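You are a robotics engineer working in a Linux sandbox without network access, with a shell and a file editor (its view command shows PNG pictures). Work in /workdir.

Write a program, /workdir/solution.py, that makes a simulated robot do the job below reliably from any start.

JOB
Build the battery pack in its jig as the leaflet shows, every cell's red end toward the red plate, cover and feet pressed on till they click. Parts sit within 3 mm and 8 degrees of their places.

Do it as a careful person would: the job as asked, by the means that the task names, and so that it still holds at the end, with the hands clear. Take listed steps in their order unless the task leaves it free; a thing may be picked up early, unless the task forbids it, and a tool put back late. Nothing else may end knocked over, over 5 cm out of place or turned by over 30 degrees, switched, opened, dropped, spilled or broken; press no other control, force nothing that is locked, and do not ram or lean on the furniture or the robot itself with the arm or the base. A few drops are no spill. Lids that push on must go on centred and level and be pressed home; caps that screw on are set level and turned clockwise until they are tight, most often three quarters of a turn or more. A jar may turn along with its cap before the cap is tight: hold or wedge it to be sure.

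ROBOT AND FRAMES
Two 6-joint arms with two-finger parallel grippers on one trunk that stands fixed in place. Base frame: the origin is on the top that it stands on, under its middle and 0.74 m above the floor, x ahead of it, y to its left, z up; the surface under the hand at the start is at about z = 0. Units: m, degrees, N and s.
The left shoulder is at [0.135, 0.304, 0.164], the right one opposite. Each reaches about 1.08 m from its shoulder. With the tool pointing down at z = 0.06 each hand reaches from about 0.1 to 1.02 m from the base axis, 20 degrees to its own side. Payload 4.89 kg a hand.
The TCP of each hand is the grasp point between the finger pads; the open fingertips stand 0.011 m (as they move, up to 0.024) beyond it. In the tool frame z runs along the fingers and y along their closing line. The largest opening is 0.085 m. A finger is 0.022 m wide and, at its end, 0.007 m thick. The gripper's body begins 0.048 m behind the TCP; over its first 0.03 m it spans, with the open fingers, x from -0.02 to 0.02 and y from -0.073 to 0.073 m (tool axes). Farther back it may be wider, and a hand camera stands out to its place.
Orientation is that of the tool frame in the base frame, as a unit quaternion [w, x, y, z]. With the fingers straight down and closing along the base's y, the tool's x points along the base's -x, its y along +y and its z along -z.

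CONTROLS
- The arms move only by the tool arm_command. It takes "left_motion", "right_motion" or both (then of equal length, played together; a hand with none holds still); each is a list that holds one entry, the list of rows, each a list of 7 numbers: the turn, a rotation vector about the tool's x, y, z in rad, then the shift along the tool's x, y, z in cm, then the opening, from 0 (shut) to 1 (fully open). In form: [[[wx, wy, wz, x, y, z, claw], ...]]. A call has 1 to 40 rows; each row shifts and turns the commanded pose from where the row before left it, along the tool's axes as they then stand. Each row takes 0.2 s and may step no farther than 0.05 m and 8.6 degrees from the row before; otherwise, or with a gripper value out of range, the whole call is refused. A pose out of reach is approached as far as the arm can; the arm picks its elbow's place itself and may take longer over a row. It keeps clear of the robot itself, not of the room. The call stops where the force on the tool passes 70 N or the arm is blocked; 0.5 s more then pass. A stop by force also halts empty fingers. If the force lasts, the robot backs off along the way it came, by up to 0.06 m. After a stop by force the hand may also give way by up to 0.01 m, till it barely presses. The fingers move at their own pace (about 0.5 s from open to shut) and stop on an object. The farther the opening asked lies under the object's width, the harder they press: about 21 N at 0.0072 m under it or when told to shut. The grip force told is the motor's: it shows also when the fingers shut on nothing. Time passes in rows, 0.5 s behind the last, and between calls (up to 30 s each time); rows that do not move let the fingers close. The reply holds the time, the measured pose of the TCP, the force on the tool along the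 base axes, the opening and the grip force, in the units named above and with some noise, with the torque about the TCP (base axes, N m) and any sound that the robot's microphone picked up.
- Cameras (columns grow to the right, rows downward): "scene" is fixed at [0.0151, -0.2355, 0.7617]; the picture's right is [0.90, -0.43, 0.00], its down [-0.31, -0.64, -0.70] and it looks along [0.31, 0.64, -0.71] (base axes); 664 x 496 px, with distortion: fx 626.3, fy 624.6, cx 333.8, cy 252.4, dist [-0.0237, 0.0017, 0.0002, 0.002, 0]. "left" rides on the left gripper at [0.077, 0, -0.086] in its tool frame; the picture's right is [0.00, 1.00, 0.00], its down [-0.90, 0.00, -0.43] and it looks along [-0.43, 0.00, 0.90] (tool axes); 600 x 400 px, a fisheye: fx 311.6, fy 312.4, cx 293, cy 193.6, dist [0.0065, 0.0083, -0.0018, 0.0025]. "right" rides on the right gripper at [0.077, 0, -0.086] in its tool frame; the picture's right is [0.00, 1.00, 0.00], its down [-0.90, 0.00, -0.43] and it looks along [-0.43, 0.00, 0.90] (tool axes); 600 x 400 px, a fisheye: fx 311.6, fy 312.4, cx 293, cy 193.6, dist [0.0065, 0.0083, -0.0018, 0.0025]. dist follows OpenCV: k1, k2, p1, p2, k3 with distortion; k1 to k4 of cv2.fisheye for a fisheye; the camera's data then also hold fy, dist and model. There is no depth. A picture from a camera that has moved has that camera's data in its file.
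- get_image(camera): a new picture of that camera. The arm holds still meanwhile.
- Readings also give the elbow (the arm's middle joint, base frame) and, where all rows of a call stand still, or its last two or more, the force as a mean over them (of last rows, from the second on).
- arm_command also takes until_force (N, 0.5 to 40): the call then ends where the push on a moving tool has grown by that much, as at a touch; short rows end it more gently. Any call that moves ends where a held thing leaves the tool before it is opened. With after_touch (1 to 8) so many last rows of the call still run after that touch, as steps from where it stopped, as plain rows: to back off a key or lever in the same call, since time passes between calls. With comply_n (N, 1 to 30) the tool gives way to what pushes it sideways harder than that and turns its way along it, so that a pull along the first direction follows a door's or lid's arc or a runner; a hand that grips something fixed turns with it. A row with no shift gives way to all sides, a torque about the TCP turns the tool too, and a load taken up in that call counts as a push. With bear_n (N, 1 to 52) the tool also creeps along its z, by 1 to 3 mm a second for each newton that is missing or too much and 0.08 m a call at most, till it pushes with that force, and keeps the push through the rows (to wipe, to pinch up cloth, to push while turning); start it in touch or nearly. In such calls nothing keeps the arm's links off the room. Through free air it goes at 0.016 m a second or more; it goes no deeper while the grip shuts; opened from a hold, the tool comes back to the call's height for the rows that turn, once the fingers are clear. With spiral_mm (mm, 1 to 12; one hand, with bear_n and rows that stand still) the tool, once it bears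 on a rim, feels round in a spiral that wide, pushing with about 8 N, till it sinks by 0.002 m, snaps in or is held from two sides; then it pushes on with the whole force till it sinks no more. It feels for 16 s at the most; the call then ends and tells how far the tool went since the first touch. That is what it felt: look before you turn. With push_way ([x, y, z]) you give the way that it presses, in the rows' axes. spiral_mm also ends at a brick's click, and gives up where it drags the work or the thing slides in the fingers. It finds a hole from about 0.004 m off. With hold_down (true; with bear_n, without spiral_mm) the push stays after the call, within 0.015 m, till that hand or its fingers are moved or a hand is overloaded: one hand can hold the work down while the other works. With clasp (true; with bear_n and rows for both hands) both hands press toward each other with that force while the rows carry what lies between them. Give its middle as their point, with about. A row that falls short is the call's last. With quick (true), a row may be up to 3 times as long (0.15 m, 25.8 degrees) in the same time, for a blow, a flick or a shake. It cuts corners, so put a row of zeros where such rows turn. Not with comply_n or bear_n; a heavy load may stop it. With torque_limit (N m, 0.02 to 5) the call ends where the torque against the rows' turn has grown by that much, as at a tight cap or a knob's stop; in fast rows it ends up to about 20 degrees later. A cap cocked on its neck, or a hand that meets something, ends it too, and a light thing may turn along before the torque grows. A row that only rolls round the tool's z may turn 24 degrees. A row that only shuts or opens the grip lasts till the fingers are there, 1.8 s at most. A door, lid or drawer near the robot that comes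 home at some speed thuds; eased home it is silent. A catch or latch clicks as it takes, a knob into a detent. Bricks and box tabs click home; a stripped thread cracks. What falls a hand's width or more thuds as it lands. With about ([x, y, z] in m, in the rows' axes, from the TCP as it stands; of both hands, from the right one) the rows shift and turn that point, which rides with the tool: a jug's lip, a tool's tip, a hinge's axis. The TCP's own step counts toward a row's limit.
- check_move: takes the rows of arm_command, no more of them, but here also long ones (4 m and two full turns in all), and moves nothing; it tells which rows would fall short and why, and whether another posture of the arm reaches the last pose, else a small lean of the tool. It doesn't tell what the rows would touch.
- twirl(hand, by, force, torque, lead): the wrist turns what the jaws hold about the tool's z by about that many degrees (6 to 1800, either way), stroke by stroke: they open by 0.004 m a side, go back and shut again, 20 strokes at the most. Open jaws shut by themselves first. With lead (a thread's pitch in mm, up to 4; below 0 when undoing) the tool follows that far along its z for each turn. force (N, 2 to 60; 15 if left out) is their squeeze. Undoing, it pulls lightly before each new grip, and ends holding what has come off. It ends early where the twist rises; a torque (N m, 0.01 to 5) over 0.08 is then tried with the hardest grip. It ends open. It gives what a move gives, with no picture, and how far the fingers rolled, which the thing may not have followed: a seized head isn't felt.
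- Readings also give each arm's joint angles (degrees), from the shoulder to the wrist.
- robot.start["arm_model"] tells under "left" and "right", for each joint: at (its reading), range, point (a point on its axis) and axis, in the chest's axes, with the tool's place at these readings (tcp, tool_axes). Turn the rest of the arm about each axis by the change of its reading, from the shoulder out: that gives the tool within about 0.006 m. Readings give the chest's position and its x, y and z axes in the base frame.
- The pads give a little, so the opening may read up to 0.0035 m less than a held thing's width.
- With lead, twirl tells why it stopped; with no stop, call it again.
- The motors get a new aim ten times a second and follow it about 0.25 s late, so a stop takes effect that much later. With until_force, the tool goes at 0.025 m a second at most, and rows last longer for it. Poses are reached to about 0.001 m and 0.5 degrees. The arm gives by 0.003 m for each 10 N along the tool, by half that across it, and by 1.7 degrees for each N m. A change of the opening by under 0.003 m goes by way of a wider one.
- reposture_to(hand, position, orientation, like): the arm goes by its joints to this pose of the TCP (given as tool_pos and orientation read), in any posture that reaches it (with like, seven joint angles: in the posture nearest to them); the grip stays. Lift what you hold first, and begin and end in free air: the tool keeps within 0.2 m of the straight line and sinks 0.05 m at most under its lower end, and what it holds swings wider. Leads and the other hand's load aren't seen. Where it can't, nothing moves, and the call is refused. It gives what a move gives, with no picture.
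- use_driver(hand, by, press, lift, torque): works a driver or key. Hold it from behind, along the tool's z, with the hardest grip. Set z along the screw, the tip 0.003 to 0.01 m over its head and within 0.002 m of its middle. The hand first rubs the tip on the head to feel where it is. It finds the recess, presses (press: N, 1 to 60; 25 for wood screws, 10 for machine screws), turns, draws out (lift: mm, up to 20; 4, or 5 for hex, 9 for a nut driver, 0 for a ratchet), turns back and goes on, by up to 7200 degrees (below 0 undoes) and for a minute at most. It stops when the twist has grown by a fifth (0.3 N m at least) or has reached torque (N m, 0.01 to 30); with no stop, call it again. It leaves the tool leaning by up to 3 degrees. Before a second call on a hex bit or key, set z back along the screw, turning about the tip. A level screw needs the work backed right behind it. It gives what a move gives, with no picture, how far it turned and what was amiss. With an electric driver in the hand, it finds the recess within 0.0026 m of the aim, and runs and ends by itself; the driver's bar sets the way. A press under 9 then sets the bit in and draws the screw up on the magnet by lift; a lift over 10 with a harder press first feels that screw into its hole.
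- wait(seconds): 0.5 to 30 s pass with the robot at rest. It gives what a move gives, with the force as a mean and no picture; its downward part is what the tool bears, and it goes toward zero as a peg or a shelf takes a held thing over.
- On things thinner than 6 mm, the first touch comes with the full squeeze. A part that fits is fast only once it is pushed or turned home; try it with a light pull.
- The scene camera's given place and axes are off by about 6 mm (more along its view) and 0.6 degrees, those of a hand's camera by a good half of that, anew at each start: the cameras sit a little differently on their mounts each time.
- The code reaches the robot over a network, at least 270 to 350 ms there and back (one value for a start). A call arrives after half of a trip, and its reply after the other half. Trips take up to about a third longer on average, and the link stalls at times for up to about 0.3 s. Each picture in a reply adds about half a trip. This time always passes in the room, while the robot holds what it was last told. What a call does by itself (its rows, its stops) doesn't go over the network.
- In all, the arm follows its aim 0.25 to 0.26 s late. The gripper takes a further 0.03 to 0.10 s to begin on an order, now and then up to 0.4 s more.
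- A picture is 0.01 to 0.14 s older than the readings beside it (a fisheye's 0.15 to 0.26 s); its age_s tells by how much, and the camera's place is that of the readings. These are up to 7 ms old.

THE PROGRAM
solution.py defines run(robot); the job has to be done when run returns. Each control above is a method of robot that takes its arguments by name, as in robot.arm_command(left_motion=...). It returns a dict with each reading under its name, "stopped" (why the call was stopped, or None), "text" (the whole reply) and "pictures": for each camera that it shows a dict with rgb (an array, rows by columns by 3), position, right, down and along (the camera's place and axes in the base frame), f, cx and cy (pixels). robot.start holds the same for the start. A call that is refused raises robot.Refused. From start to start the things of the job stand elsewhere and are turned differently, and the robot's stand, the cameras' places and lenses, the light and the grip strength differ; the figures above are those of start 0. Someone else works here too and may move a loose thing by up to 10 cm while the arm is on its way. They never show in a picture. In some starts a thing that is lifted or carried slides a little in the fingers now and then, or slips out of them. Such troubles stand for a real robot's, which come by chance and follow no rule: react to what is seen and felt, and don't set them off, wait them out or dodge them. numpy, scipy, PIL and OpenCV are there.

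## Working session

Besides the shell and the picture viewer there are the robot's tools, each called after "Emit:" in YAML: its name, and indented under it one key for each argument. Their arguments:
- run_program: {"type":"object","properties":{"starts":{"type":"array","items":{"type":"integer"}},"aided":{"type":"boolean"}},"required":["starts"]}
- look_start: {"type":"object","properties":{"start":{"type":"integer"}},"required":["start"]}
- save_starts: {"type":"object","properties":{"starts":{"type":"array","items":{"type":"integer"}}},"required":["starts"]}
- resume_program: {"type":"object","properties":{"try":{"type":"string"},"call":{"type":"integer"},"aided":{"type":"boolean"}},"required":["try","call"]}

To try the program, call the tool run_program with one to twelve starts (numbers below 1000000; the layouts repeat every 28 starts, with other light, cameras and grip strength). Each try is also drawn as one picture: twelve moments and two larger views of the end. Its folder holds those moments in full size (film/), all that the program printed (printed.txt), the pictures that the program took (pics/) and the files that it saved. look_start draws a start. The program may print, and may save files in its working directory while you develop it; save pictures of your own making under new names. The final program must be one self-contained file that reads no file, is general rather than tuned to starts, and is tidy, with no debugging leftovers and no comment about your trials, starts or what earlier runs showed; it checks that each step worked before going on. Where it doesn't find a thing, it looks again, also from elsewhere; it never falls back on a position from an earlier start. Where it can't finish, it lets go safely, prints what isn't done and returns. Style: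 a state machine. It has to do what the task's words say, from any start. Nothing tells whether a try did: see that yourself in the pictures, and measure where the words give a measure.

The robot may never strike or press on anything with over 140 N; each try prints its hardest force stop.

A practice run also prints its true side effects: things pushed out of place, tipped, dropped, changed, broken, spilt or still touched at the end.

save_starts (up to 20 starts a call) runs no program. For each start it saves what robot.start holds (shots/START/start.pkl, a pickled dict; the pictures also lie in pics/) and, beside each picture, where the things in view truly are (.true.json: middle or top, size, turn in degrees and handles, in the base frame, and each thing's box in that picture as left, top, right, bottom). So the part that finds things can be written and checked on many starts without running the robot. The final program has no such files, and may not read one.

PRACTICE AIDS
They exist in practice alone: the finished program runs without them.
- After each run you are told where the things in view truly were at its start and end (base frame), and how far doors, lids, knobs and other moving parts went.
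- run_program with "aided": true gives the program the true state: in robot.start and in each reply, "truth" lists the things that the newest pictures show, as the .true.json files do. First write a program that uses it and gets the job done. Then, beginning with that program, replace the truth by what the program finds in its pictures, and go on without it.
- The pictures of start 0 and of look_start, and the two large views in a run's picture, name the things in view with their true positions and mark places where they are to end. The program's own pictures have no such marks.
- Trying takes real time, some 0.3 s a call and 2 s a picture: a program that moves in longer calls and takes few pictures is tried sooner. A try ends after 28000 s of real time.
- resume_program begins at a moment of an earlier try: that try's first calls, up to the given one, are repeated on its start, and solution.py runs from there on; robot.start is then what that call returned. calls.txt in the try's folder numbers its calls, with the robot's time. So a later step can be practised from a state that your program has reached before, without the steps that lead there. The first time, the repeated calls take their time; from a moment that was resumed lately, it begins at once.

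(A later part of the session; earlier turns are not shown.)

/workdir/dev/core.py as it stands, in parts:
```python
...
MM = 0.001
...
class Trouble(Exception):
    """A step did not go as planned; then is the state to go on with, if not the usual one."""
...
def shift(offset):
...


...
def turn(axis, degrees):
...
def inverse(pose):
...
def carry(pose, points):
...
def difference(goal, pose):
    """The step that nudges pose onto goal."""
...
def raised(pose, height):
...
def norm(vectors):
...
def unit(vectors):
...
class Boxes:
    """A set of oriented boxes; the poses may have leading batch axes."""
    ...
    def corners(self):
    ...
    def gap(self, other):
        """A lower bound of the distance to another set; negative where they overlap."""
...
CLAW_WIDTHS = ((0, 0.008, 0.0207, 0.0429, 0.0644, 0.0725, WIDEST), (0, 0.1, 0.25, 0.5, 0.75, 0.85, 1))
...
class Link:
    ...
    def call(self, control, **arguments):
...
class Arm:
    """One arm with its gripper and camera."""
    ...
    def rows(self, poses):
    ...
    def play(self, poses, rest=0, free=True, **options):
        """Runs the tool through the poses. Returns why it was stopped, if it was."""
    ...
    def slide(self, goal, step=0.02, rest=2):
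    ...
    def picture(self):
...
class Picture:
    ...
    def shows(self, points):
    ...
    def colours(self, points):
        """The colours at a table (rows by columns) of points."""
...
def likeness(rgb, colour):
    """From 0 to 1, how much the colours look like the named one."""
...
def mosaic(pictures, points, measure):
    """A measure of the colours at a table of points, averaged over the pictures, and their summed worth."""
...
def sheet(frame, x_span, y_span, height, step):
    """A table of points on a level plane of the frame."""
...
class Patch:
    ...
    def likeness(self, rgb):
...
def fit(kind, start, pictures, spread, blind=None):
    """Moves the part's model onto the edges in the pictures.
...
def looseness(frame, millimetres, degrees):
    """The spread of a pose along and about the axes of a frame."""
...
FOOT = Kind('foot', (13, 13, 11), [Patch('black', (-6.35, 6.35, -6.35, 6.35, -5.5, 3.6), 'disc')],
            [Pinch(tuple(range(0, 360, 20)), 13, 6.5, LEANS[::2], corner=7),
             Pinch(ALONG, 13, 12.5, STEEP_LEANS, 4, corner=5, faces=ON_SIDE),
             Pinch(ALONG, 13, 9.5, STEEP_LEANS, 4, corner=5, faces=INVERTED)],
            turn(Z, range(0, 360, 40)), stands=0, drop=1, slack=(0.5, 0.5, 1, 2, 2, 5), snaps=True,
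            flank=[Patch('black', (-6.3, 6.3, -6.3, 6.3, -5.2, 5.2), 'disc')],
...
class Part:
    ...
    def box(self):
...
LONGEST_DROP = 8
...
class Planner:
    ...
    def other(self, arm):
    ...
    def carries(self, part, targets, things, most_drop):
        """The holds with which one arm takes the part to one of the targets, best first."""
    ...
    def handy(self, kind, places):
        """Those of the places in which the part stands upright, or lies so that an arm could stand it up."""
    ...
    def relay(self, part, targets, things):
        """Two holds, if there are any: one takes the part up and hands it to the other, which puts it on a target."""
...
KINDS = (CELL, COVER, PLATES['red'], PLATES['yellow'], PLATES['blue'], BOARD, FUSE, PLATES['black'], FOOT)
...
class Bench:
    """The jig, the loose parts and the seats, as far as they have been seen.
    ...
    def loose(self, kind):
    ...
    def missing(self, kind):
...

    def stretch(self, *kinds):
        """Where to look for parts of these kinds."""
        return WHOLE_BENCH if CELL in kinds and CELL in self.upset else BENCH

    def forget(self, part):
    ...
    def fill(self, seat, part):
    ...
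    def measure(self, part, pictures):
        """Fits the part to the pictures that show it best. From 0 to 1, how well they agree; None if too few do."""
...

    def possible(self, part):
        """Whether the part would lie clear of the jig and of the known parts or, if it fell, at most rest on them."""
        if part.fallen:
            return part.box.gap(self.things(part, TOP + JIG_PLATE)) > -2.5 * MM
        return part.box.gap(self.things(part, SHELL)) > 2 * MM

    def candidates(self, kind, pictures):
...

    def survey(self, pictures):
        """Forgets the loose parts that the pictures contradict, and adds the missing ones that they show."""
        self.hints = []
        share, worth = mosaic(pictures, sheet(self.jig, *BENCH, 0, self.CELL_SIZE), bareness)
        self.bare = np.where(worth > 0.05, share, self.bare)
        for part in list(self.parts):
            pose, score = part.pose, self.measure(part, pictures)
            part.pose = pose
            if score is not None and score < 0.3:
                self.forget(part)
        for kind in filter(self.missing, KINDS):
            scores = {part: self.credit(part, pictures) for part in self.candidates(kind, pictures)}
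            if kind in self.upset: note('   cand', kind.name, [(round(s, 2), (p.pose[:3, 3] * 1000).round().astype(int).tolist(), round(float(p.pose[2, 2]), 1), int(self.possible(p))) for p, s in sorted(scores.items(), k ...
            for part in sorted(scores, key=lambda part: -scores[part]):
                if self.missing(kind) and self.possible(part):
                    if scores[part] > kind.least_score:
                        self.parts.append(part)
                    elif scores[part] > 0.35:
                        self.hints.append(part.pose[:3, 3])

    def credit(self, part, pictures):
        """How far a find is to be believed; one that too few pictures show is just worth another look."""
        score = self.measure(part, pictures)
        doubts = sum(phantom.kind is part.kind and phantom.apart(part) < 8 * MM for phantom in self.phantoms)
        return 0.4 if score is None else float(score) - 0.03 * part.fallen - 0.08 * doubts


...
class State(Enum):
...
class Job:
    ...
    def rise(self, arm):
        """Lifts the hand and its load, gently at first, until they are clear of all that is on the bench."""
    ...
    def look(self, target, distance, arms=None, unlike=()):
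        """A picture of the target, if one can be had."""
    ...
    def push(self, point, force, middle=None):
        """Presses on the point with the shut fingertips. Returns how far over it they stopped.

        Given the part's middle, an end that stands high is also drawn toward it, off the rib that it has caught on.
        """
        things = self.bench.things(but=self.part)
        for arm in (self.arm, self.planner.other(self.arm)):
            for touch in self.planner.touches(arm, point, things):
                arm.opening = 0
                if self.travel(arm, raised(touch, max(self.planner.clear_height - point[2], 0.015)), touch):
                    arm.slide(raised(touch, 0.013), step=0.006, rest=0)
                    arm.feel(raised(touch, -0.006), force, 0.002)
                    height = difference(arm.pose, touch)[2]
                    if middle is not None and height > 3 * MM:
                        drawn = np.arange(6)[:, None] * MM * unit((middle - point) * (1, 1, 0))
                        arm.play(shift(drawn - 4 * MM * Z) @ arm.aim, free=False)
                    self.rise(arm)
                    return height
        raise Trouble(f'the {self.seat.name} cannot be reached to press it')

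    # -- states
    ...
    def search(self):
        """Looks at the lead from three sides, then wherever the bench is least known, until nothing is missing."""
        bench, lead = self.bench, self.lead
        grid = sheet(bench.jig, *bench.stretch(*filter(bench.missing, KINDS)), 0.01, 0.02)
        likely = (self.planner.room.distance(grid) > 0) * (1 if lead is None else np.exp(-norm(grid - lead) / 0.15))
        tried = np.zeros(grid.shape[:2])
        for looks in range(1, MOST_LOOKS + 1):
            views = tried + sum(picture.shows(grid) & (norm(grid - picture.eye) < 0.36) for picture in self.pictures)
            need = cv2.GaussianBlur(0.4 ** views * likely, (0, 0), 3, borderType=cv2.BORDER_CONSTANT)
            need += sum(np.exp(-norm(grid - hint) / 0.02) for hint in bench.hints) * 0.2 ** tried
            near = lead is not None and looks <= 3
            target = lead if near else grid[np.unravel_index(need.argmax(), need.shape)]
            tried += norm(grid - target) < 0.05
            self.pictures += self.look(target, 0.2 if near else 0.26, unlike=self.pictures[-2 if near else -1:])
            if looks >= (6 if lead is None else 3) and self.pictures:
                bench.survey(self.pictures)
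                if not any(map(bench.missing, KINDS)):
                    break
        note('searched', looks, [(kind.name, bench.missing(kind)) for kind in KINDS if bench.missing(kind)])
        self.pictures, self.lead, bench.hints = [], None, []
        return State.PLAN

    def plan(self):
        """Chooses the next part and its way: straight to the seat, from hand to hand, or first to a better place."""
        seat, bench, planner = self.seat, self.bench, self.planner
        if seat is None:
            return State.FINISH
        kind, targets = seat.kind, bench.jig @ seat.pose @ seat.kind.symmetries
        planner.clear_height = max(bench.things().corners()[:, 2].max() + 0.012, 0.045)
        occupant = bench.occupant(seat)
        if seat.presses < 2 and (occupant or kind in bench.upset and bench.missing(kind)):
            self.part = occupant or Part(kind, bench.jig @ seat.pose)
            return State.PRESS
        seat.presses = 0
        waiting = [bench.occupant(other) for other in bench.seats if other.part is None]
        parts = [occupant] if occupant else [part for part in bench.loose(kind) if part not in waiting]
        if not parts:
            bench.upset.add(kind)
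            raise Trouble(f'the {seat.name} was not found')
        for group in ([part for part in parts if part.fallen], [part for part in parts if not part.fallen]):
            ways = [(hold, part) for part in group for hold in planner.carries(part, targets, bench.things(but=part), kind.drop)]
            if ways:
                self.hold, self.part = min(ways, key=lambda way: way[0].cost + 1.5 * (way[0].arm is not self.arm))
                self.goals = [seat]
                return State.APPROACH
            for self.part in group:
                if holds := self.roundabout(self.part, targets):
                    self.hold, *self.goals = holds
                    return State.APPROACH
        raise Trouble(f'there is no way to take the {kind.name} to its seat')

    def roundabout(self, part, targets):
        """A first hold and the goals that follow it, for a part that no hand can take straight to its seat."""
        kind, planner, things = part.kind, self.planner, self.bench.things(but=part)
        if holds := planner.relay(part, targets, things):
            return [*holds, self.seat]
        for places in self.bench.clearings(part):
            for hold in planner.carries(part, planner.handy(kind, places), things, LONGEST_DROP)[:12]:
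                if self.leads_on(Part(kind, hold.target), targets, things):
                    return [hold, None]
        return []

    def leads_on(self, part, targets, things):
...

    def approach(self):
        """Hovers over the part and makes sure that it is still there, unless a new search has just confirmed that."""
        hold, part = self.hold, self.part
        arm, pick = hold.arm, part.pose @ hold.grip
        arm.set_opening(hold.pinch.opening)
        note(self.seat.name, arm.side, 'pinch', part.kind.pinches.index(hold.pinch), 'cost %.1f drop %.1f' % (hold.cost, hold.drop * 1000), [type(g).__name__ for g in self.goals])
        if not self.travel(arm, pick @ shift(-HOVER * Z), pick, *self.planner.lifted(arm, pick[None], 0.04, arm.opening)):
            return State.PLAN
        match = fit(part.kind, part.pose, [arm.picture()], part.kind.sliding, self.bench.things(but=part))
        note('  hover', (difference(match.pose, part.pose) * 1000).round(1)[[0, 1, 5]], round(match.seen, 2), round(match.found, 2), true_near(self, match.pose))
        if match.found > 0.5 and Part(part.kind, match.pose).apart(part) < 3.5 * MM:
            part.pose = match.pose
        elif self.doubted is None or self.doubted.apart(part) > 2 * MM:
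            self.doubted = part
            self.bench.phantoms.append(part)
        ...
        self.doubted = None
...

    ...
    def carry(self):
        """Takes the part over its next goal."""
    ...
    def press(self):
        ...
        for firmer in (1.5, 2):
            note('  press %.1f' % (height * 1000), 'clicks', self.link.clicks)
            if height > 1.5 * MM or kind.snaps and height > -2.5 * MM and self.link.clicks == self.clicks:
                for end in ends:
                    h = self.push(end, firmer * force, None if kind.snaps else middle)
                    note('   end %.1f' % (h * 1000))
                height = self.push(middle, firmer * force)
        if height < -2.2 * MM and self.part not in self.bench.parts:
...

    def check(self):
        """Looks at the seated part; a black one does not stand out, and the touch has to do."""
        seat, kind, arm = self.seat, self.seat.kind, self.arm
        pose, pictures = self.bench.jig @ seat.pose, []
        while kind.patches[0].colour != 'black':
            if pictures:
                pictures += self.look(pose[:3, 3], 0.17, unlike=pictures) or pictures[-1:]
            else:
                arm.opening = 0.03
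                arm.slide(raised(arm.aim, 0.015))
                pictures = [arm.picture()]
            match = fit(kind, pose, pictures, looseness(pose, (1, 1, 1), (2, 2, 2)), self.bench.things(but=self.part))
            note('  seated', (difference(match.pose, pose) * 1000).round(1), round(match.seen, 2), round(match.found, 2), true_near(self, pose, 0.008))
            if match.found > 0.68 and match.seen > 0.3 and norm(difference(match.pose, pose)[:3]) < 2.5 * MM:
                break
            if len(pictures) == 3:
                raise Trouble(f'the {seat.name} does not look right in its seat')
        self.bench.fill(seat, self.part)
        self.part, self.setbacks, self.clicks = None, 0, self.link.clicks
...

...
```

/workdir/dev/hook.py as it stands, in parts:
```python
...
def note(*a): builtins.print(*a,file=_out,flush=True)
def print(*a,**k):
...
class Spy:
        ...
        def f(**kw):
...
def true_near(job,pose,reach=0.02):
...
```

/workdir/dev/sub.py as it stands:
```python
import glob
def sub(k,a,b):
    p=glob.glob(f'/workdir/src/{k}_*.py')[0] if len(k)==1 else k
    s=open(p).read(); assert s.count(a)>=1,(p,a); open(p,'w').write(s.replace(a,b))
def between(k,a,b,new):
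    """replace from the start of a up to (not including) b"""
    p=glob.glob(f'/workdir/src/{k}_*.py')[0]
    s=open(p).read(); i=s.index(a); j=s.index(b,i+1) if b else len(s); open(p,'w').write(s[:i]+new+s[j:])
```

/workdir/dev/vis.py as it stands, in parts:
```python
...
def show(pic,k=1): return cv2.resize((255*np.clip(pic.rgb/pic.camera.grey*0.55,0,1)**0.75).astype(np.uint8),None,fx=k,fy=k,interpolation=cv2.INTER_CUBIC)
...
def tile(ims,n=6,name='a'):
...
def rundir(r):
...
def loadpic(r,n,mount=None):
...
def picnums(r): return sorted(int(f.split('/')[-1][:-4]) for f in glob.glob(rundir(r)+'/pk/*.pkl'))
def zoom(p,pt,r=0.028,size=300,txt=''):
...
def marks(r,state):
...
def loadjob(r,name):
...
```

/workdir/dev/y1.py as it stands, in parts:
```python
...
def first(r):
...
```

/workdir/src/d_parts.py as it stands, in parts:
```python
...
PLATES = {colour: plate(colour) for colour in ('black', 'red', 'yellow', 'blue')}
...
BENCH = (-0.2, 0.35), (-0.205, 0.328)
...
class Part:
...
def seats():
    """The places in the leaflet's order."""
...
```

```bash
cd /workdir/dev; python3 - <<'E'
from sub import *
# survey: twin + patience
between('f','    def survey(self, pictures):','    def credit(','''    def survey(self, pictures, caution):
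        """Forgets the loose parts that the pictures contradict, and adds the missing ones that they show.

        A fallen part has to score higher by caution.
        """
        self.hints = []
        share, worth = mosaic(pictures, sheet(self.jig, *BENCH, 0, self.CELL_SIZE), bareness)
        self.bare = np.where(worth > 0.05, share, self.bare)
        for part in list(self.parts):
            pose, score = part.pose, self.measure(part, pictures)
            part.pose = pose
            if score is not None and score < 0.3:
                self.forget(part)
        for kind in filter(self.missing, KINDS):
            scores = {part: self.credit(part, pictures) for part in self.candidates(kind, pictures)}
            best = max(filter(self.possible, scores), key=scores.get, default=None)
            if best and kind in PLATES.values() and abs(best.pose[2, 2]) < 0.7:
                window = shift(kind.flank[0].centre)
                twin = Part(kind, best.pose @ window @ turn(X, 180) @ inverse(window), fallen=True)
                scores[twin] = self.credit(twin, pictures)
            if kind in self.upset: note('   cand', kind.name, [(round(s, 2), (p.pose[:3, 3] * 1000).round().astype(int).tolist(), round(float(p.pose[2, 2]), 1), int(self.possible(p))) for p, s in sorted(scores.items(), key=lambda x: -x[1])[:3]])
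            for part in sorted(scores, key=lambda part: -scores[part]):
                if self.missing(kind) and self.possible(part):
                    if scores[part] > kind.least_score + caution * part.fallen:
                        self.parts.append(part)
                    elif scores[part] > 0.35:
                        self.hints.append(part.pose[:3, 3])

''')
sub('g','''            self.pictures += self.look(target, 0.2 if near else 0.26, unlike=self.pictures[-2 if near else -1:])
''','''            near = near or any(norm(target - hint) < 0.03 for hint in bench.hints)
            self.pictures += self.look(target, 0.2 if near else 0.26, unlike=self.pictures[-2 if near else -1:])
''')
sub('g','''                bench.survey(self.pictures)
''','''                bench.survey(self.pictures, caution=np.interp(looks, (3, 8), (0.2, 0)))
''')
E
grep -n "survey" *.py | grep -v core | head; sed -n 1,40p ../runs/028_start31/out.txt | cut -c1-200
```

```text
y1.py:22:    b.survey(P); Bench.candidates=cand; Bench.measure=me
calibrated left 5 49 0.14 [ 1.2  2.1 -1.8 -4.9 -6.5  4.8] [240.  219.8   0.    0.    0.   -0.2]
calibrated right 5 46 0.09 [ 0.4  4.5 -2.   1.9 -2.9  1. ] [239.4 220.5   0.    0.    0.   -2.4]
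searched 8 []
black plate right pinch 0 cost 2.0 drop 5.0 ['Seat']
  hover [ 0.6 -0.5 -9.3] 1.0 0.65 [('black co', [1, 0, 0], 0, 20.0), ('contact ', [1, 0, -8], 0, -70.0)]
  w 0.005 in hand [  0.5   0.   -0.3  -1.  -23.3   1.8] 0.41 0.46 0.44 jig 8 [ 0.5 -0.3] [('black co', [-1, 0, 0], 0, 90.0)]
  feel 5.0 [-0.2 -0.5  4.3] clicks 0
  press -0.4 clicks 0
  press -0.4 clicks 0
red plate right pinch 0 cost 1.3 drop 4.0 ['Seat']
  hover [ -1.8  -0.6 -13.8] 1.0 0.91 [('red cont', [1, 0, 0], 0, 20.0)]
  w 0.0054 in hand [  2.6   0.1  -1.    0.9 -47.2   1.4] 0.39 0.64 0.59 jig 7 [ 0.5 -0.2] [('red cont', [1, 0, 0], 2, 89.0)]
  feel 4.0 [ 0.4 -1.1  4.9] clicks 0
  press -0.3 clicks 0
  press -0.3 clicks 0
  seated [-1.7 -0.4  1.6  8.3 10.3 12.6] 0.92 0.76 [('red cont', [1, -1, 0], 0, 90.0)]
yellow plate right pinch 0 cost 1.6 drop 1.0 ['Seat']
  hover [ -0.2  -1.  -28. ] 1.0 0.79 [('yellow c', [1, 0, 0], 0, 20.0)]
  w 0.0053 in hand [  2.3  -0.   -0.5   0.8 -47.9  -1.4] 0.42 0.69 0.62 jig 10 [ 0.9 -0.3] [('yellow c', [0, 1, 0], 1, 90.0)]
  feel 1.0 [ 0.  -0.2  5.3] clicks 0
  feel 1.0 [0.4 0.5 1.7] clicks 0
  press -0.3 clicks 0
  press -0.3 clicks 0
  seated [ 0.5  0.4 -0.  49.8 -2.5  7. ] 0.85 0.93 [('yellow c', [1, 0, 0], 0, 90.0)]
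blue plate right pinch 0 cost 0.4 drop 0.5 ['Seat']
  hover [ -1.9  -0.6 -26.2] 1.0 0.8 [('blue con', [0, 0, 0], 0, 20.0)]
  w 0.0052 in hand [  2.   -0.   -0.9   0.2 -51.   -0.2] 0.39 0.7 0.65 jig 8 [0.4 0.2] [('blue con', [0, 0, 1], 1, 90.0)]
  feel 0.5 [ 0.5 -0.4 -0.1] clicks 0
  press -0.3 clicks 0
  press -0.3 clicks 0
  seated [  0.6   0.2   0.1 -81.1  -1.9   8. ] 0.84 0.87 [('blue con', [1, 0, 0], 0, 90.0)]
board right pinch 0 cost 3.0 drop 5.5 ['Seat']
  hover [-0.6  0.9 -2.6] 1.0 0.8 [('green pr', [0, -1, 4], 0, -92.0)]
  w 0.0042 in hand [  1.7   0.2  -0.4   0.6 -42.4   4. ] 0.22 0.93 0.89 jig 5 [0.5 0.2] [('green pr', [-1, -1, 3], 1, -90.0)]
  feel 5.5 [-0.6 -0.   9.3] clicks 0
  feel 5.5 [-0.9 -0.   8. ] clicks 0
  feel 5.5 [0.7 0.1 4.8] clicks 0
  press -0.4 clicks 0
  press -0.4 clicks 0
  seated [ 0.7 -0.1 -0.1 -4.1 17.1  5.1] 0.74 0.91 [('green pr', [1, -1, 3], 0, -90.0)]
```

```bash
cd /workdir/dev; python3 - <<'E'
from vis import *
ims=[]
for r in ('28_31','28_33','28_48','31'):
    J=loadjob(r,sorted([f.split('/')[-1][:-4] for f in glob.glob(rundir(r)+'/snap/*_PLAN.pkl')])[0]).bench.jig
    c=carry(J,(-0.0035,0.1092,0.018)); m=[n for n,s in marks(r,'PLAN') if s.startswith('red')][0]
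    ps=[loadpic(r,n) for n in picnums(r) if n>m][:40]
    ps=[p for p in ps if p.shows(c+Boxes.SIGNS*0.012).all()]
    ps=sorted(ps,key=lambda p:norm(p.eye-c))[:4]
    for p in ps:
        im=zoom(p,c,0.04,340,f'{r} {p.n} {(carry(inverse(J),p.eye-c+J[:3,3])*1000).round()}'); ims.append(np.uint8(255*(im/255)**0.6))
tile(ims,4)
E
```

```text
(no output)
```

View /workdir/view/a.png

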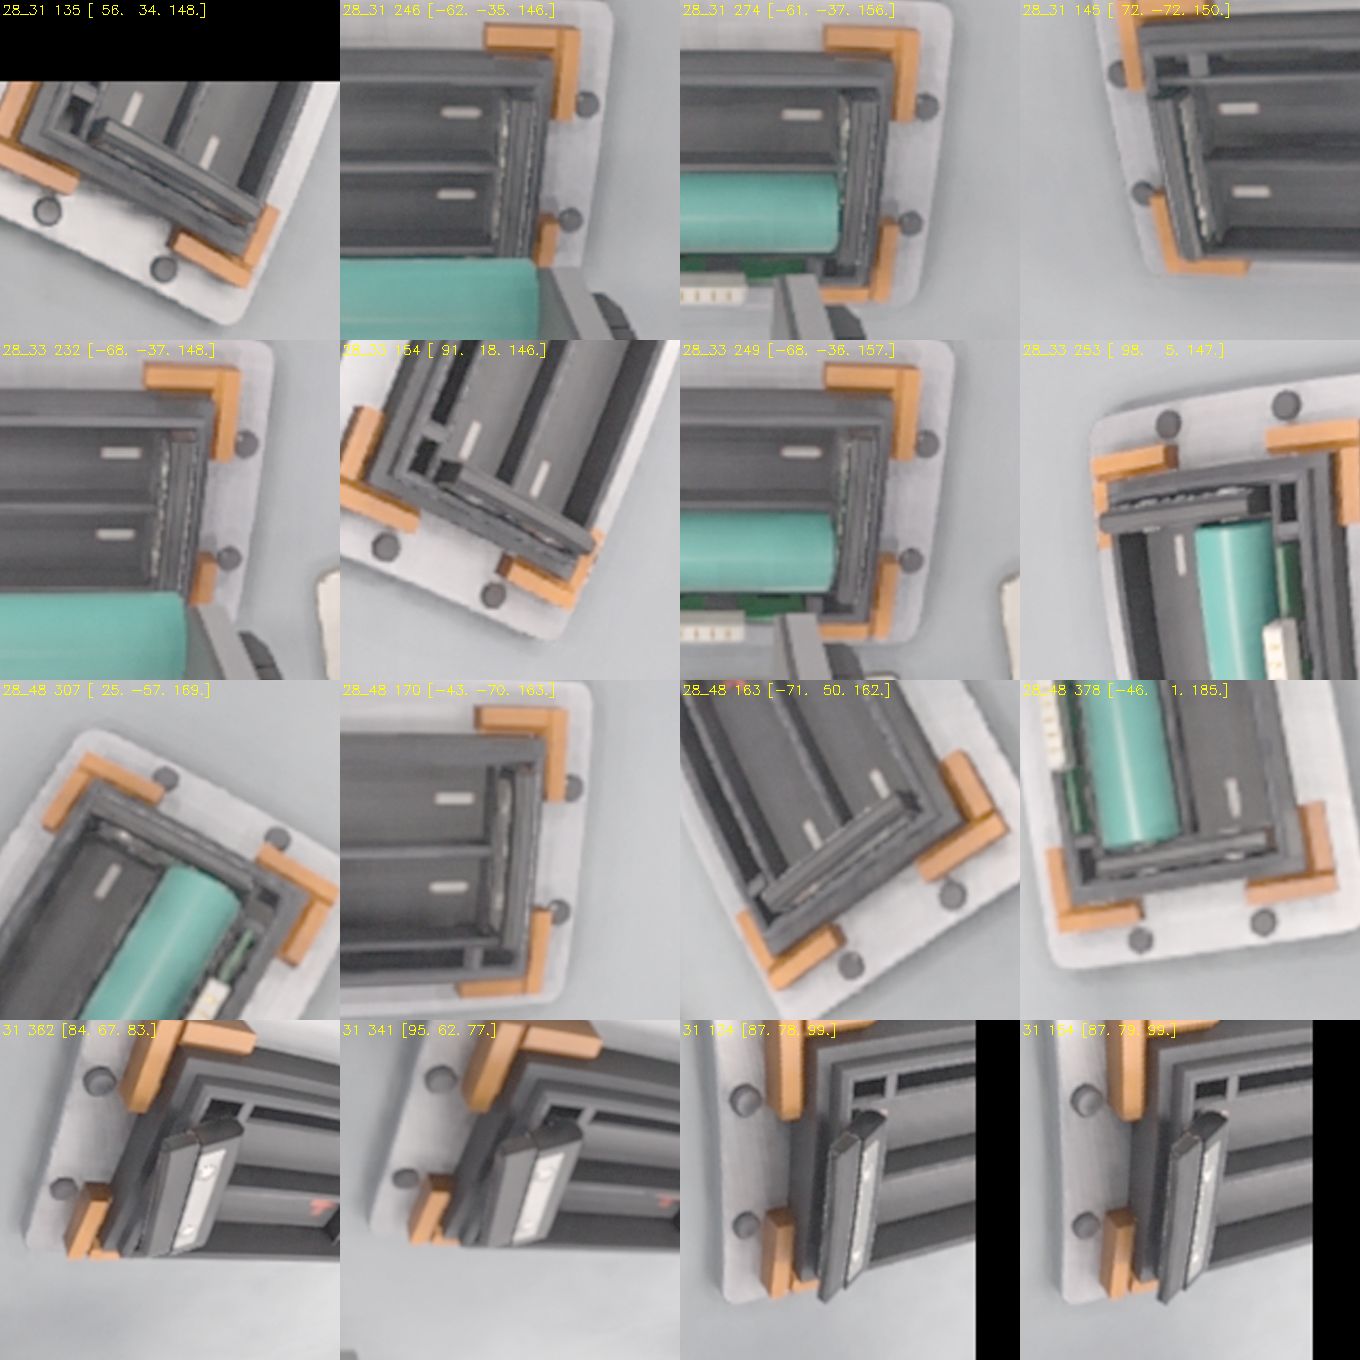

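```bash
cd /workdir/dev; python3 - <<'E'
from vis import *
for r in ('28_28','28_31','28_33','28_36','28_38','28_42','28_45','28_48','26_12','26_15','26_22','31'):
    J=loadjob(r,sorted([f.split('/')[-1][:-4] for f in glob.glob(rundir(r)+'/snap/*_PLAN.pkl')])[0]).bench.jig
    pose=J@seats()[0].pose; c=pose[:3,3]; M=marks(r,'PLAN'); 
    try: m=[n for n,s in M if s.startswith('red')][0]
    except IndexError: continue
    e=([n for n,s in M if s.startswith('back')]+[9999])[0]
    ps=[loadpic(r,n) for n in picnums(r) if m<n<e][:40]
    pts=sheet(pose,(-0.009,0.005),(-0.016,0.016),0.007,MM)
    o=[]
    for p in ps:
        s=unit(p.eye-c)
        if p.shows(pts).all() and s[2]>0.75 and norm(p.eye-c)<0.25: o.append('%.2f(%.0f,%.0f)'%(1-likeness(p.colours(pts),'black').mean(),*np.degrees(np.arcsin(s[:2]))))
    print(r,*o)
E
```

```text
28_28
28_31 0.12(31,15) 0.12(20,12) 0.07(23,-24) 0.07(23,-23)
28_33 0.09(32,8) 0.25(8,12) 0.09(32,6) 0.10(25,-23) 0.08(24,-23)
28_36 0.14(27,17) 0.07(-7,-22) 0.07(-24,-23)
28_38 0.06(32,13) 0.10(22,8) 0.03(25,-23) 0.04(24,-22)
28_42
28_45 0.10(32,13) 0.07(-26,-23) 0.05(-24,-23)
28_48 0.04(-31,9) 0.07(-23,16) 0.09(-14,-23)
26_12 0.08(-19,-24) 0.06(-14,-19) 0.07(8,-4) 0.04(8,-6)
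26_15 0.03(-31,8) 0.09(-18,11) 0.02(-14,-17)
26_22 0.03(-5,19) 0.10(-15,5) 0.04(-14,30) 0.14(-12,13) 0.10(9,-6) 0.03(9,-7)
31 0.50(-14,24) 0.52(2,36) 0.66(3,-28) 0.42(-13,-21) 0.62(14,16) 0.42(-14,-20) 0.51(14,-28) 0.63(4,-18)
```

```bash
cd /workdir/dev; python3 - <<'E'
from sub import *
between('g','    def plan(self):','    def approach(','''    def plan(self):
        """Chooses the next part and its way: straight to the seat, from hand to hand, or first to a better place."""
        seat, bench, planner = self.seat, self.bench, self.planner
        if seat is None:
            return State.FINISH
        kind, targets = seat.kind, bench.targets(seat.kind)
        planner.clear_height = max(bench.things().corners()[:, 2].max() + 0.012, 0.045)
        occupant = bench.occupant(seat)
        if seat.presses < 2 and (occupant or kind in bench.upset and bench.missing(kind)):
            self.part = occupant or Part(kind, bench.jig @ seat.pose)
            return State.PRESS
        seat.presses = 0
        waiting = [bench.occupant(other) for other in bench.seats if other.part is None]
        parts = [occupant] if occupant else [part for part in bench.loose(kind) if part not in waiting]
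        if not parts:
            bench.upset.add(kind)
            raise Trouble(f'the {seat.name} was not found')
        for group in ([part for part in parts if part.fallen], [part for part in parts if not part.fallen]):
            ways = [(hold, part) for part in group for hold in planner.carries(part, targets, bench.things(but=part), kind.drop)]
            if ways:
                hold, part = min(ways, key=lambda way: way[0].cost + 1.5 * (way[0].arm is not self.arm))
                return self.set_out(part, hold, seat)
            for part in group:
                if holds := planner.relay(part, targets, bench.things(but=part)):
                    return self.set_out(part, *holds, seat)
                if hold := self.to_clearing(part):
                    return self.set_out(part, hold, None)
        for part in bench.neighbours(parts[0]):
            if hold := self.to_clearing(part):
                return self.set_out(part, hold, None)
        self.part = parts[0]
        raise Trouble(f'there is no way to take the {kind.name} to its seat')

    def set_out(self, part, hold, *goals):
        self.part, self.hold, self.goals = part, hold, list(goals)
        return State.APPROACH

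    def to_clearing(self, part):
        """A hold that takes the part to a free place from which it could go on to its seat or, if it lies, be stood up."""
        kind, planner, bench = part.kind, self.planner, self.bench
        things, targets, clearings = bench.things(but=part), bench.targets(kind), bench.clearings(part)
        for places in clearings:
            for hold in planner.carries(part, planner.handy(kind, places), things, LONGEST_DROP)[:12]:
                moved = Part(kind, hold.target)
                if (planner.carries(moved, targets, things, kind.drop) or planner.relay(moved, targets, things)
                        or moved.pose[2, 2] < 0.5 and planner.carries(moved, clearings[0], things, LONGEST_DROP)):
                    return hold
        return None

''')
sub('f','''    def stretch(self, *kinds):''','''    def targets(self, kind):
        """The poses in which a part would fill the next seat of its kind."""
        return next(self.jig @ seat.pose @ kind.symmetries for seat in self.seats if seat.kind is kind and seat.part is None)

    def neighbours(self, part):
        """The loose parts that may be in the way of the fingers, the nearest first."""
        gaps = {other: other.box.gap(part.box) for other in self.parts if other is not part}
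        return [other for other in sorted(gaps, key=gaps.get) if gaps[other] < 0.025]

    def stretch(self, *kinds):''')
between('g','    def check(self):','        self.bench.fill(seat','''    def check(self):
        """Looks at the seated part, from up to three sides. A foot does not stand out, and its click has to do."""
        seat, arm, pictures = self.seat, self.arm, []
        while seat.kind is not FOOT:
            if pictures:
                pictures += self.look((self.bench.jig @ seat.pose)[:3, 3], 0.17, unlike=pictures) or pictures[-1:]
            else:
                arm.opening = 0.03
                arm.slide(raised(arm.aim, 0.015))
                pictures = [arm.picture()]
            if self.bench.looks_seated(seat, self.part, pictures):
                break
            if len(pictures) == 3:
                raise Trouble(f'the {seat.name} does not look right in its seat')
''')
sub('f','''    def possible(self, part):''','''    def looks_seated(self, seat, part, pictures):
        """Whether the part shows in its seat. The black plate only shows if it has toppled, by its bright window."""
        kind, pose = seat.kind, self.jig @ seat.pose
        if kind is PLATES['black']:
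            points = sheet(pose, (-9 * MM, 5 * MM), (-16 * MM, 16 * MM), 7 * MM, MM)
            note('  blackness', mosaic(pictures, points, kind.patches[0].likeness)[0].mean())
            return mosaic(pictures, points, kind.patches[0].likeness)[0].mean() > 0.65
        match = fit(kind, pose, pictures, looseness(pose, (1, 1, 1), (2, 2, 2)), self.things(but=part))
        note('  seated', (difference(match.pose, pose) * 1000).round(1), round(match.seen, 2), round(match.found, 2))
        return match.found > 0.68 and match.seen > 0.3 and norm(difference(match.pose, pose)[:3]) < 2.5 * MM

    def possible(self, part):''')
sub('g','''                    h = self.push(end, firmer * force, None if kind.snaps else middle)
                    note('   end %.1f' % (h * 1000))
''','''                    self.push(end, firmer * force, None if kind.snaps else middle)
''')
sub('g','''                    self.rise(arm)
                    return height
''','''                    self.rise(arm)
                    note('   push %.1f' % (height * 1000), 'clicks', self.link.clicks)
                    return height
''')
sub('g','''            note('  press %.1f' % (height * 1000), 'clicks', self.link.clicks)
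''','')
E
cat > build.py <<'E'
import sys,glob,re
parts=sorted(glob.glob('/workdir/src/[a-z]_*.py'))
src=''.join(open(p).read() for p in parts)
open('/workdir/dev/core.py','w').write(src)
if sys.argv[1:]: out=src+''.join('\n\n'+open('/workdir/dev/'+p.split('/')[-1]).read() for p in sys.argv[1:])
else:
    out=''.join(l for l in src.splitlines(True) if not re.match(r'\s*(if [^:]*: )?note\(',l))
    assert 'note(' not in out and 'true_near' not in out
compile(out,'solution.py','exec')
open('/workdir/solution.py','w').write(out.rstrip()+'\n')
E
cat > drop.py <<'E'
# practice harness: opens the fingers once per part, to exercise the recovery
_rng=np.random.default_rng(globals().get('SEED',int(time.time())%100000)); _count={}; _armed=[None]; _state=[None]; _noway=[0]
_fill=Bench.fill
def _fl(self,seat,part):
    note('SEATED',seat.name,true_near(_job[0],self.jig@seat.pose,0.008)); _noway[0]=0; return _fill(self,seat,part)
Bench.fill=_fl; _job=[None]
def meddle(job,state):
    if _job[0] is None and job.bench.jig is not None: pass
    _job[0]=job; last=_state[0]; _state[0]=state; seat=job.seat
    _noway[0]+=state is State.RECOVER and last is State.PLAN
    if state is State.SEARCH and (job.setbacks>=globals().get('GIVE_UP',7) or _noway[0]>=2):
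        note('HARNESS gives up',seat.name); _noway[0]=0; job.setbacks=0; job.lead=None
        for p in [p for p in job.bench.loose(seat.kind) if p.fallen][:1]: job.bench.parts.remove(p)
        seat.part=Part(seat.kind,job.bench.jig@seat.pose); job.bench.upset.discard(seat.kind); return State.PLAN
    if state is State.GRASP and job.goals[-1:]==[seat] and _count.get(seat.name,0)<TIMES(seat):
        _count[seat.name]=_count.get(seat.name,0)+1; _armed[0]=State.GRASP if _rng.random()<globals().get('LIFT',0.4) else State.CARRY
        job.setbacks=0
    if state is State.PLAN and job.link.robot.truth and _state[1:]:
        _state.pop(); name=_state.pop()
        note('  FOUND',[(p.pose[:3,3].round(3).tolist(),round(float(np.degrees(np.arccos(p.pose[2,2].clip(-1,1))))),round(float(np.degrees(np.arctan2(p.pose[1,2],p.pose[0,2])))),true_near(job,p.pose,0.012)) for p in job.bench.parts if p.kind.name==name and p.fallen])
    if state is State.SEARCH and job.bench.upset and not _state[1:]: _state.extend([list(job.bench.upset)[0].name,0])
_follow=Arm.follow
def _fol(self,poses,rest=2):
    if self.load is None or _armed[0] is not _state[0]: return _follow(self,poses,rest)
    poses=(list(poses)+[poses[-1]]*rest)[:36]
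    k=len(poses)-1 if _armed[0] is State.GRASP else int(_rng.integers(0,len(poses)-1)); _armed[0]=None
    note('DROP',_state[0].name,k,len(poses),poses[k][:3,3].round(3))
    poses=(poses+[poses[-1]]*3)[:k+3]; rows=self.rows(poses); c=float(np.interp(self.width+0.008,*CLAW_WIDTHS))
    for r in rows[k:]: r[6]=c
    rep=self.link.call('arm_command',**{f'{self.side}_motion':[rows]}); self.aim=self.pose if rep['stopped'] else poses[-1]
    self.play([self.aim],2,free=False)
    raise Trouble('harness drop')
Arm.follow=_fol
E
cat > x.py <<'E'
TIMES=lambda seat:0 if 'plate' in seat.name or seat.name in ('back cell 2','front cell 2') else 1
E
python3 build.py && python3 build.py snap.py hook.py x.py drop.py && timeout 300 python3 u4.py 0 14 22
```

```text
0 r1:15/15d5c7 r1:25/25d4c8 r:5/5d0c2 r1:30/30d7c12 r:0/0d6c3 r:0/0d5c1 r:0/0d8c3 r:0/0d8c2 r:0/0d8c2 r:0/0d8c3 r:0/0d8c2 r:5/5d8c3 r:5/5d0c5 r:10/10d0c2 r:30/30d0c10 7s
14 r1:25/25d6c9 r1:30/30d5c11 r1:15/15d5c7 r1:35/35d7c17 r:0/0d6c3 r:5/5d5c3 r:0/0d8c3 r:0/0d8c2 r:0/0d8c2 r:0/0d8c3 r:0/0d8c2 r:0/0d8c2 r:0/0d0c3 r:10/10d0c0 r:20/20d0c7 7s
22 l:15/15d6c3 l:5/5d5c7 l:15/15d1c2 l1:40/40d8c22 l:20/20d8c10 l:25/25d8c5 l:15/15d9c3 l:15/15d9c4 l:15/15d9c4 l:20/20d9c4 l:20/20d9c5 l:15/15d9c5 r:20/20d0c16 l:10/10d0c1 l:20/20d0c5 4s
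```

Emit:
run_program:
  starts: [3,15]
  aided: true

```text
start 3: the program ran to its end; ended at 1645 s after 832 calls; force stops 0; side effects: none; picture: runs/032_start3/film.png
truly, at the start (base frame, m): black contact plate middle [0.34, 0.459, 0.013], turned 20.0 degrees; blue contact plate middle [0.265, 0.432, 0.013], turned 20.0 degrees; yellow contact plate middle [0.378, 0.473, 0.013], turned 20.0 degrees; red contact plate middle [0.303, 0.445, 0.013], turned 20.0 degrees; green protection board middle [0.409, 0.225, 0.016], turned -92.0 degrees; white thermal fuse middle [0.415, 0.487, 0.013], turned -70.0 degrees; teal lithium cell middle [0.354, 0.325, 0.013], turned -2.0 degrees; teal lithium cell middle [0.352, 0.286, 0.013], turned -2.0 degrees; teal lithium cell middle [0.351, 0.247, 0.013], turned 178.0 degrees; teal lithium cell middle [0.349, 0.208, 0.013], turned -2.0 degrees; teal lithium cell middle [0.347, 0.169, 0.013], turned 178.0 degrees; teal lithium cell middle [0.346, 0.13, 0.013], turned -2.0 degrees; pack cover middle [0.473, 0.216, 0.009], turned -91.0 degrees; pack foot middle [0.496, 0.376, 0.006], turned -100.0 degrees; pack foot middle [0.486, 0.502, 0.006], turned -89.0 degrees; contact rack middle [0.34, 0.459, 0.005], turned -70.0 degrees
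truly, at the end (base frame, m): green protection board middle [0.262, 0.255, 0.02], turned -90.0 degrees; white thermal fuse middle [0.274, 0.196, 0.015], turned -94.0 degrees; pack cover middle [0.24, 0.22, 0.025], turned -90.0 degrees; pack foot middle [0.232, 0.318, 0.036], turned 17.0 degrees; pack foot middle [0.232, 0.122, 0.036], turned -13.0 degrees; green main board middle [0.445, -0.3, 0.018], turned -90.0 degrees; netbook leaflet middle [0.614, -0.28, 0.133], turned -90.0 degrees; board rest middle [0.445, -0.3, 0.006], turned -90.0 degrees; blue netbook chassis middle [0.288, -0.3, 0.014], turned -90.0 degrees; blower fan middle [0.378, -0.098, 0.005], turned -86.0 degrees; slim netbook battery middle [0.467, -0.055, 0.006], turned -90.0 degrees; copper heat sink middle [0.251, -0.06, 0.01], turned -90.0 degrees; blower fan middle [0.378, -0.012, 0.005], turned -94.0 degrees; heat sink rest middle [0.255, -0.06, 0.006], turned -90.0 degrees; grey netbook speaker middle [0.458, -0.505, 0.005], turned -95.0 degrees; card rest middle [0.282, -0.548, 0.006], turned -90.0 degrees
CARRY: harness drop
CARRY: the right arm was stopped: stopped in row 22 (right hand): the held thing left the tool; the commanded pose is now the measured one
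CARRY: harness drop
PLAN: there is no way to take the fuse to its seat
APPROACH: the fuse is not where it was seen
PLAN: there is no way to take the fuse to its seat
CARRY: harness drop
CARRY: harness drop
CARRY: harness drop
GRASP: harness drop
GRASP: harness drop
CARRY: harness drop
CARRY: harness drop
PRESS: the foot 2 does not click and may be upside down
The battery pack is built.

start 15: the program ran to its end; ended at 2493 s after 1141 calls; force stops 0; side effects: none; picture: runs/032_start15/film.png
truly, at the start (base frame, m): black contact plate middle [0.242, 0.684, 0.013], turned 7.0 degrees; blue contact plate middle [0.162, 0.674, 0.013], turned 7.0 degrees; yellow contact plate middle [0.281, 0.689, 0.013], turned 7.0 degrees; red contact plate middle [0.202, 0.679, 0.013], turned 7.0 degrees; green protection board middle [0.394, 0.443, 0.016], turned -96.0 degrees; white thermal fuse middle [0.321, 0.695, 0.013], turned -83.0 degrees; teal lithium cell middle [0.345, 0.546, 0.013], turned -6.0 degrees; teal lithium cell middle [0.341, 0.508, 0.013], turned -6.0 degrees; teal lithium cell middle [0.337, 0.469, 0.013], turned 174.0 degrees; teal lithium cell middle [0.333, 0.43, 0.013], turned -6.0 degrees; teal lithium cell middle [0.329, 0.391, 0.013], turned 174.0 degrees; teal lithium cell middle [0.324, 0.352, 0.013], turned -6.0 degrees; pack cover middle [0.465, 0.405, 0.009], turned -92.0 degrees; pack foot middle [0.409, 0.701, 0.006], turned -111.0 degrees; pack foot middle [0.465, 0.695, 0.006], turned -122.0 degrees; contact rack middle [0.242, 0.684, 0.005], turned -83.0 degrees
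truly, at the end (base frame, m): green protection board middle [0.262, 0.456, 0.02], turned -90.0 degrees; teal lithium cell middle [0.315, 0.374, 0.013], turned -16.0 degrees; pack cover middle [0.24, 0.42, 0.025], turned -90.0 degrees; pack foot middle [0.247, 0.329, 0.036], turned -73.0 degrees; pack foot middle [0.232, 0.518, 0.036], turned 16.0 degrees; grey netbook speaker middle [0.458, -0.305, 0.005], turned -95.0 degrees; purple usb board middle [0.336, -0.406, 0.015], turned -90.0 degrees; grey netbook speaker middle [0.458, -0.385, 0.005], turned -85.0 degrees; card rest middle [0.282, -0.348, 0.006], turned -90.0 degrees; green main board middle [0.445, -0.1, 0.018], turned -90.0 degrees; board rest middle [0.445, -0.1, 0.006], turned -90.0 degrees; blue netbook chassis middle [0.288, -0.1, 0.014], turned -90.0 degrees; netbook leaflet middle [0.614, -0.08, 0.133], turned -90.0 degrees
CARRY: the left arm cannot take the blue plate there
CARRY: harness drop
GRASP: the board is not between the fingers
GRASP: harness drop
GRASP: the fuse is not between the fingers
GRASP: the fuse is not between the fingers
GRASP: the fuse is not between the fingers
GRASP: the fuse is not between the fingers
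GRASP: the fuse is not between the fingers
GRASP: harness drop
CARRY: harness drop
CARRY: harness drop
PLAN: the front cell 3 was not found
PLAN: the front cell 3 was not found
CARRY: harness drop
GRASP: harness drop
PRESS: the foot 1 does not click and may be upside down
CARRY: harness drop
PLAN: the foot 2 was not found
PLAN: the foot 2 was not found
The battery pack is built.
```

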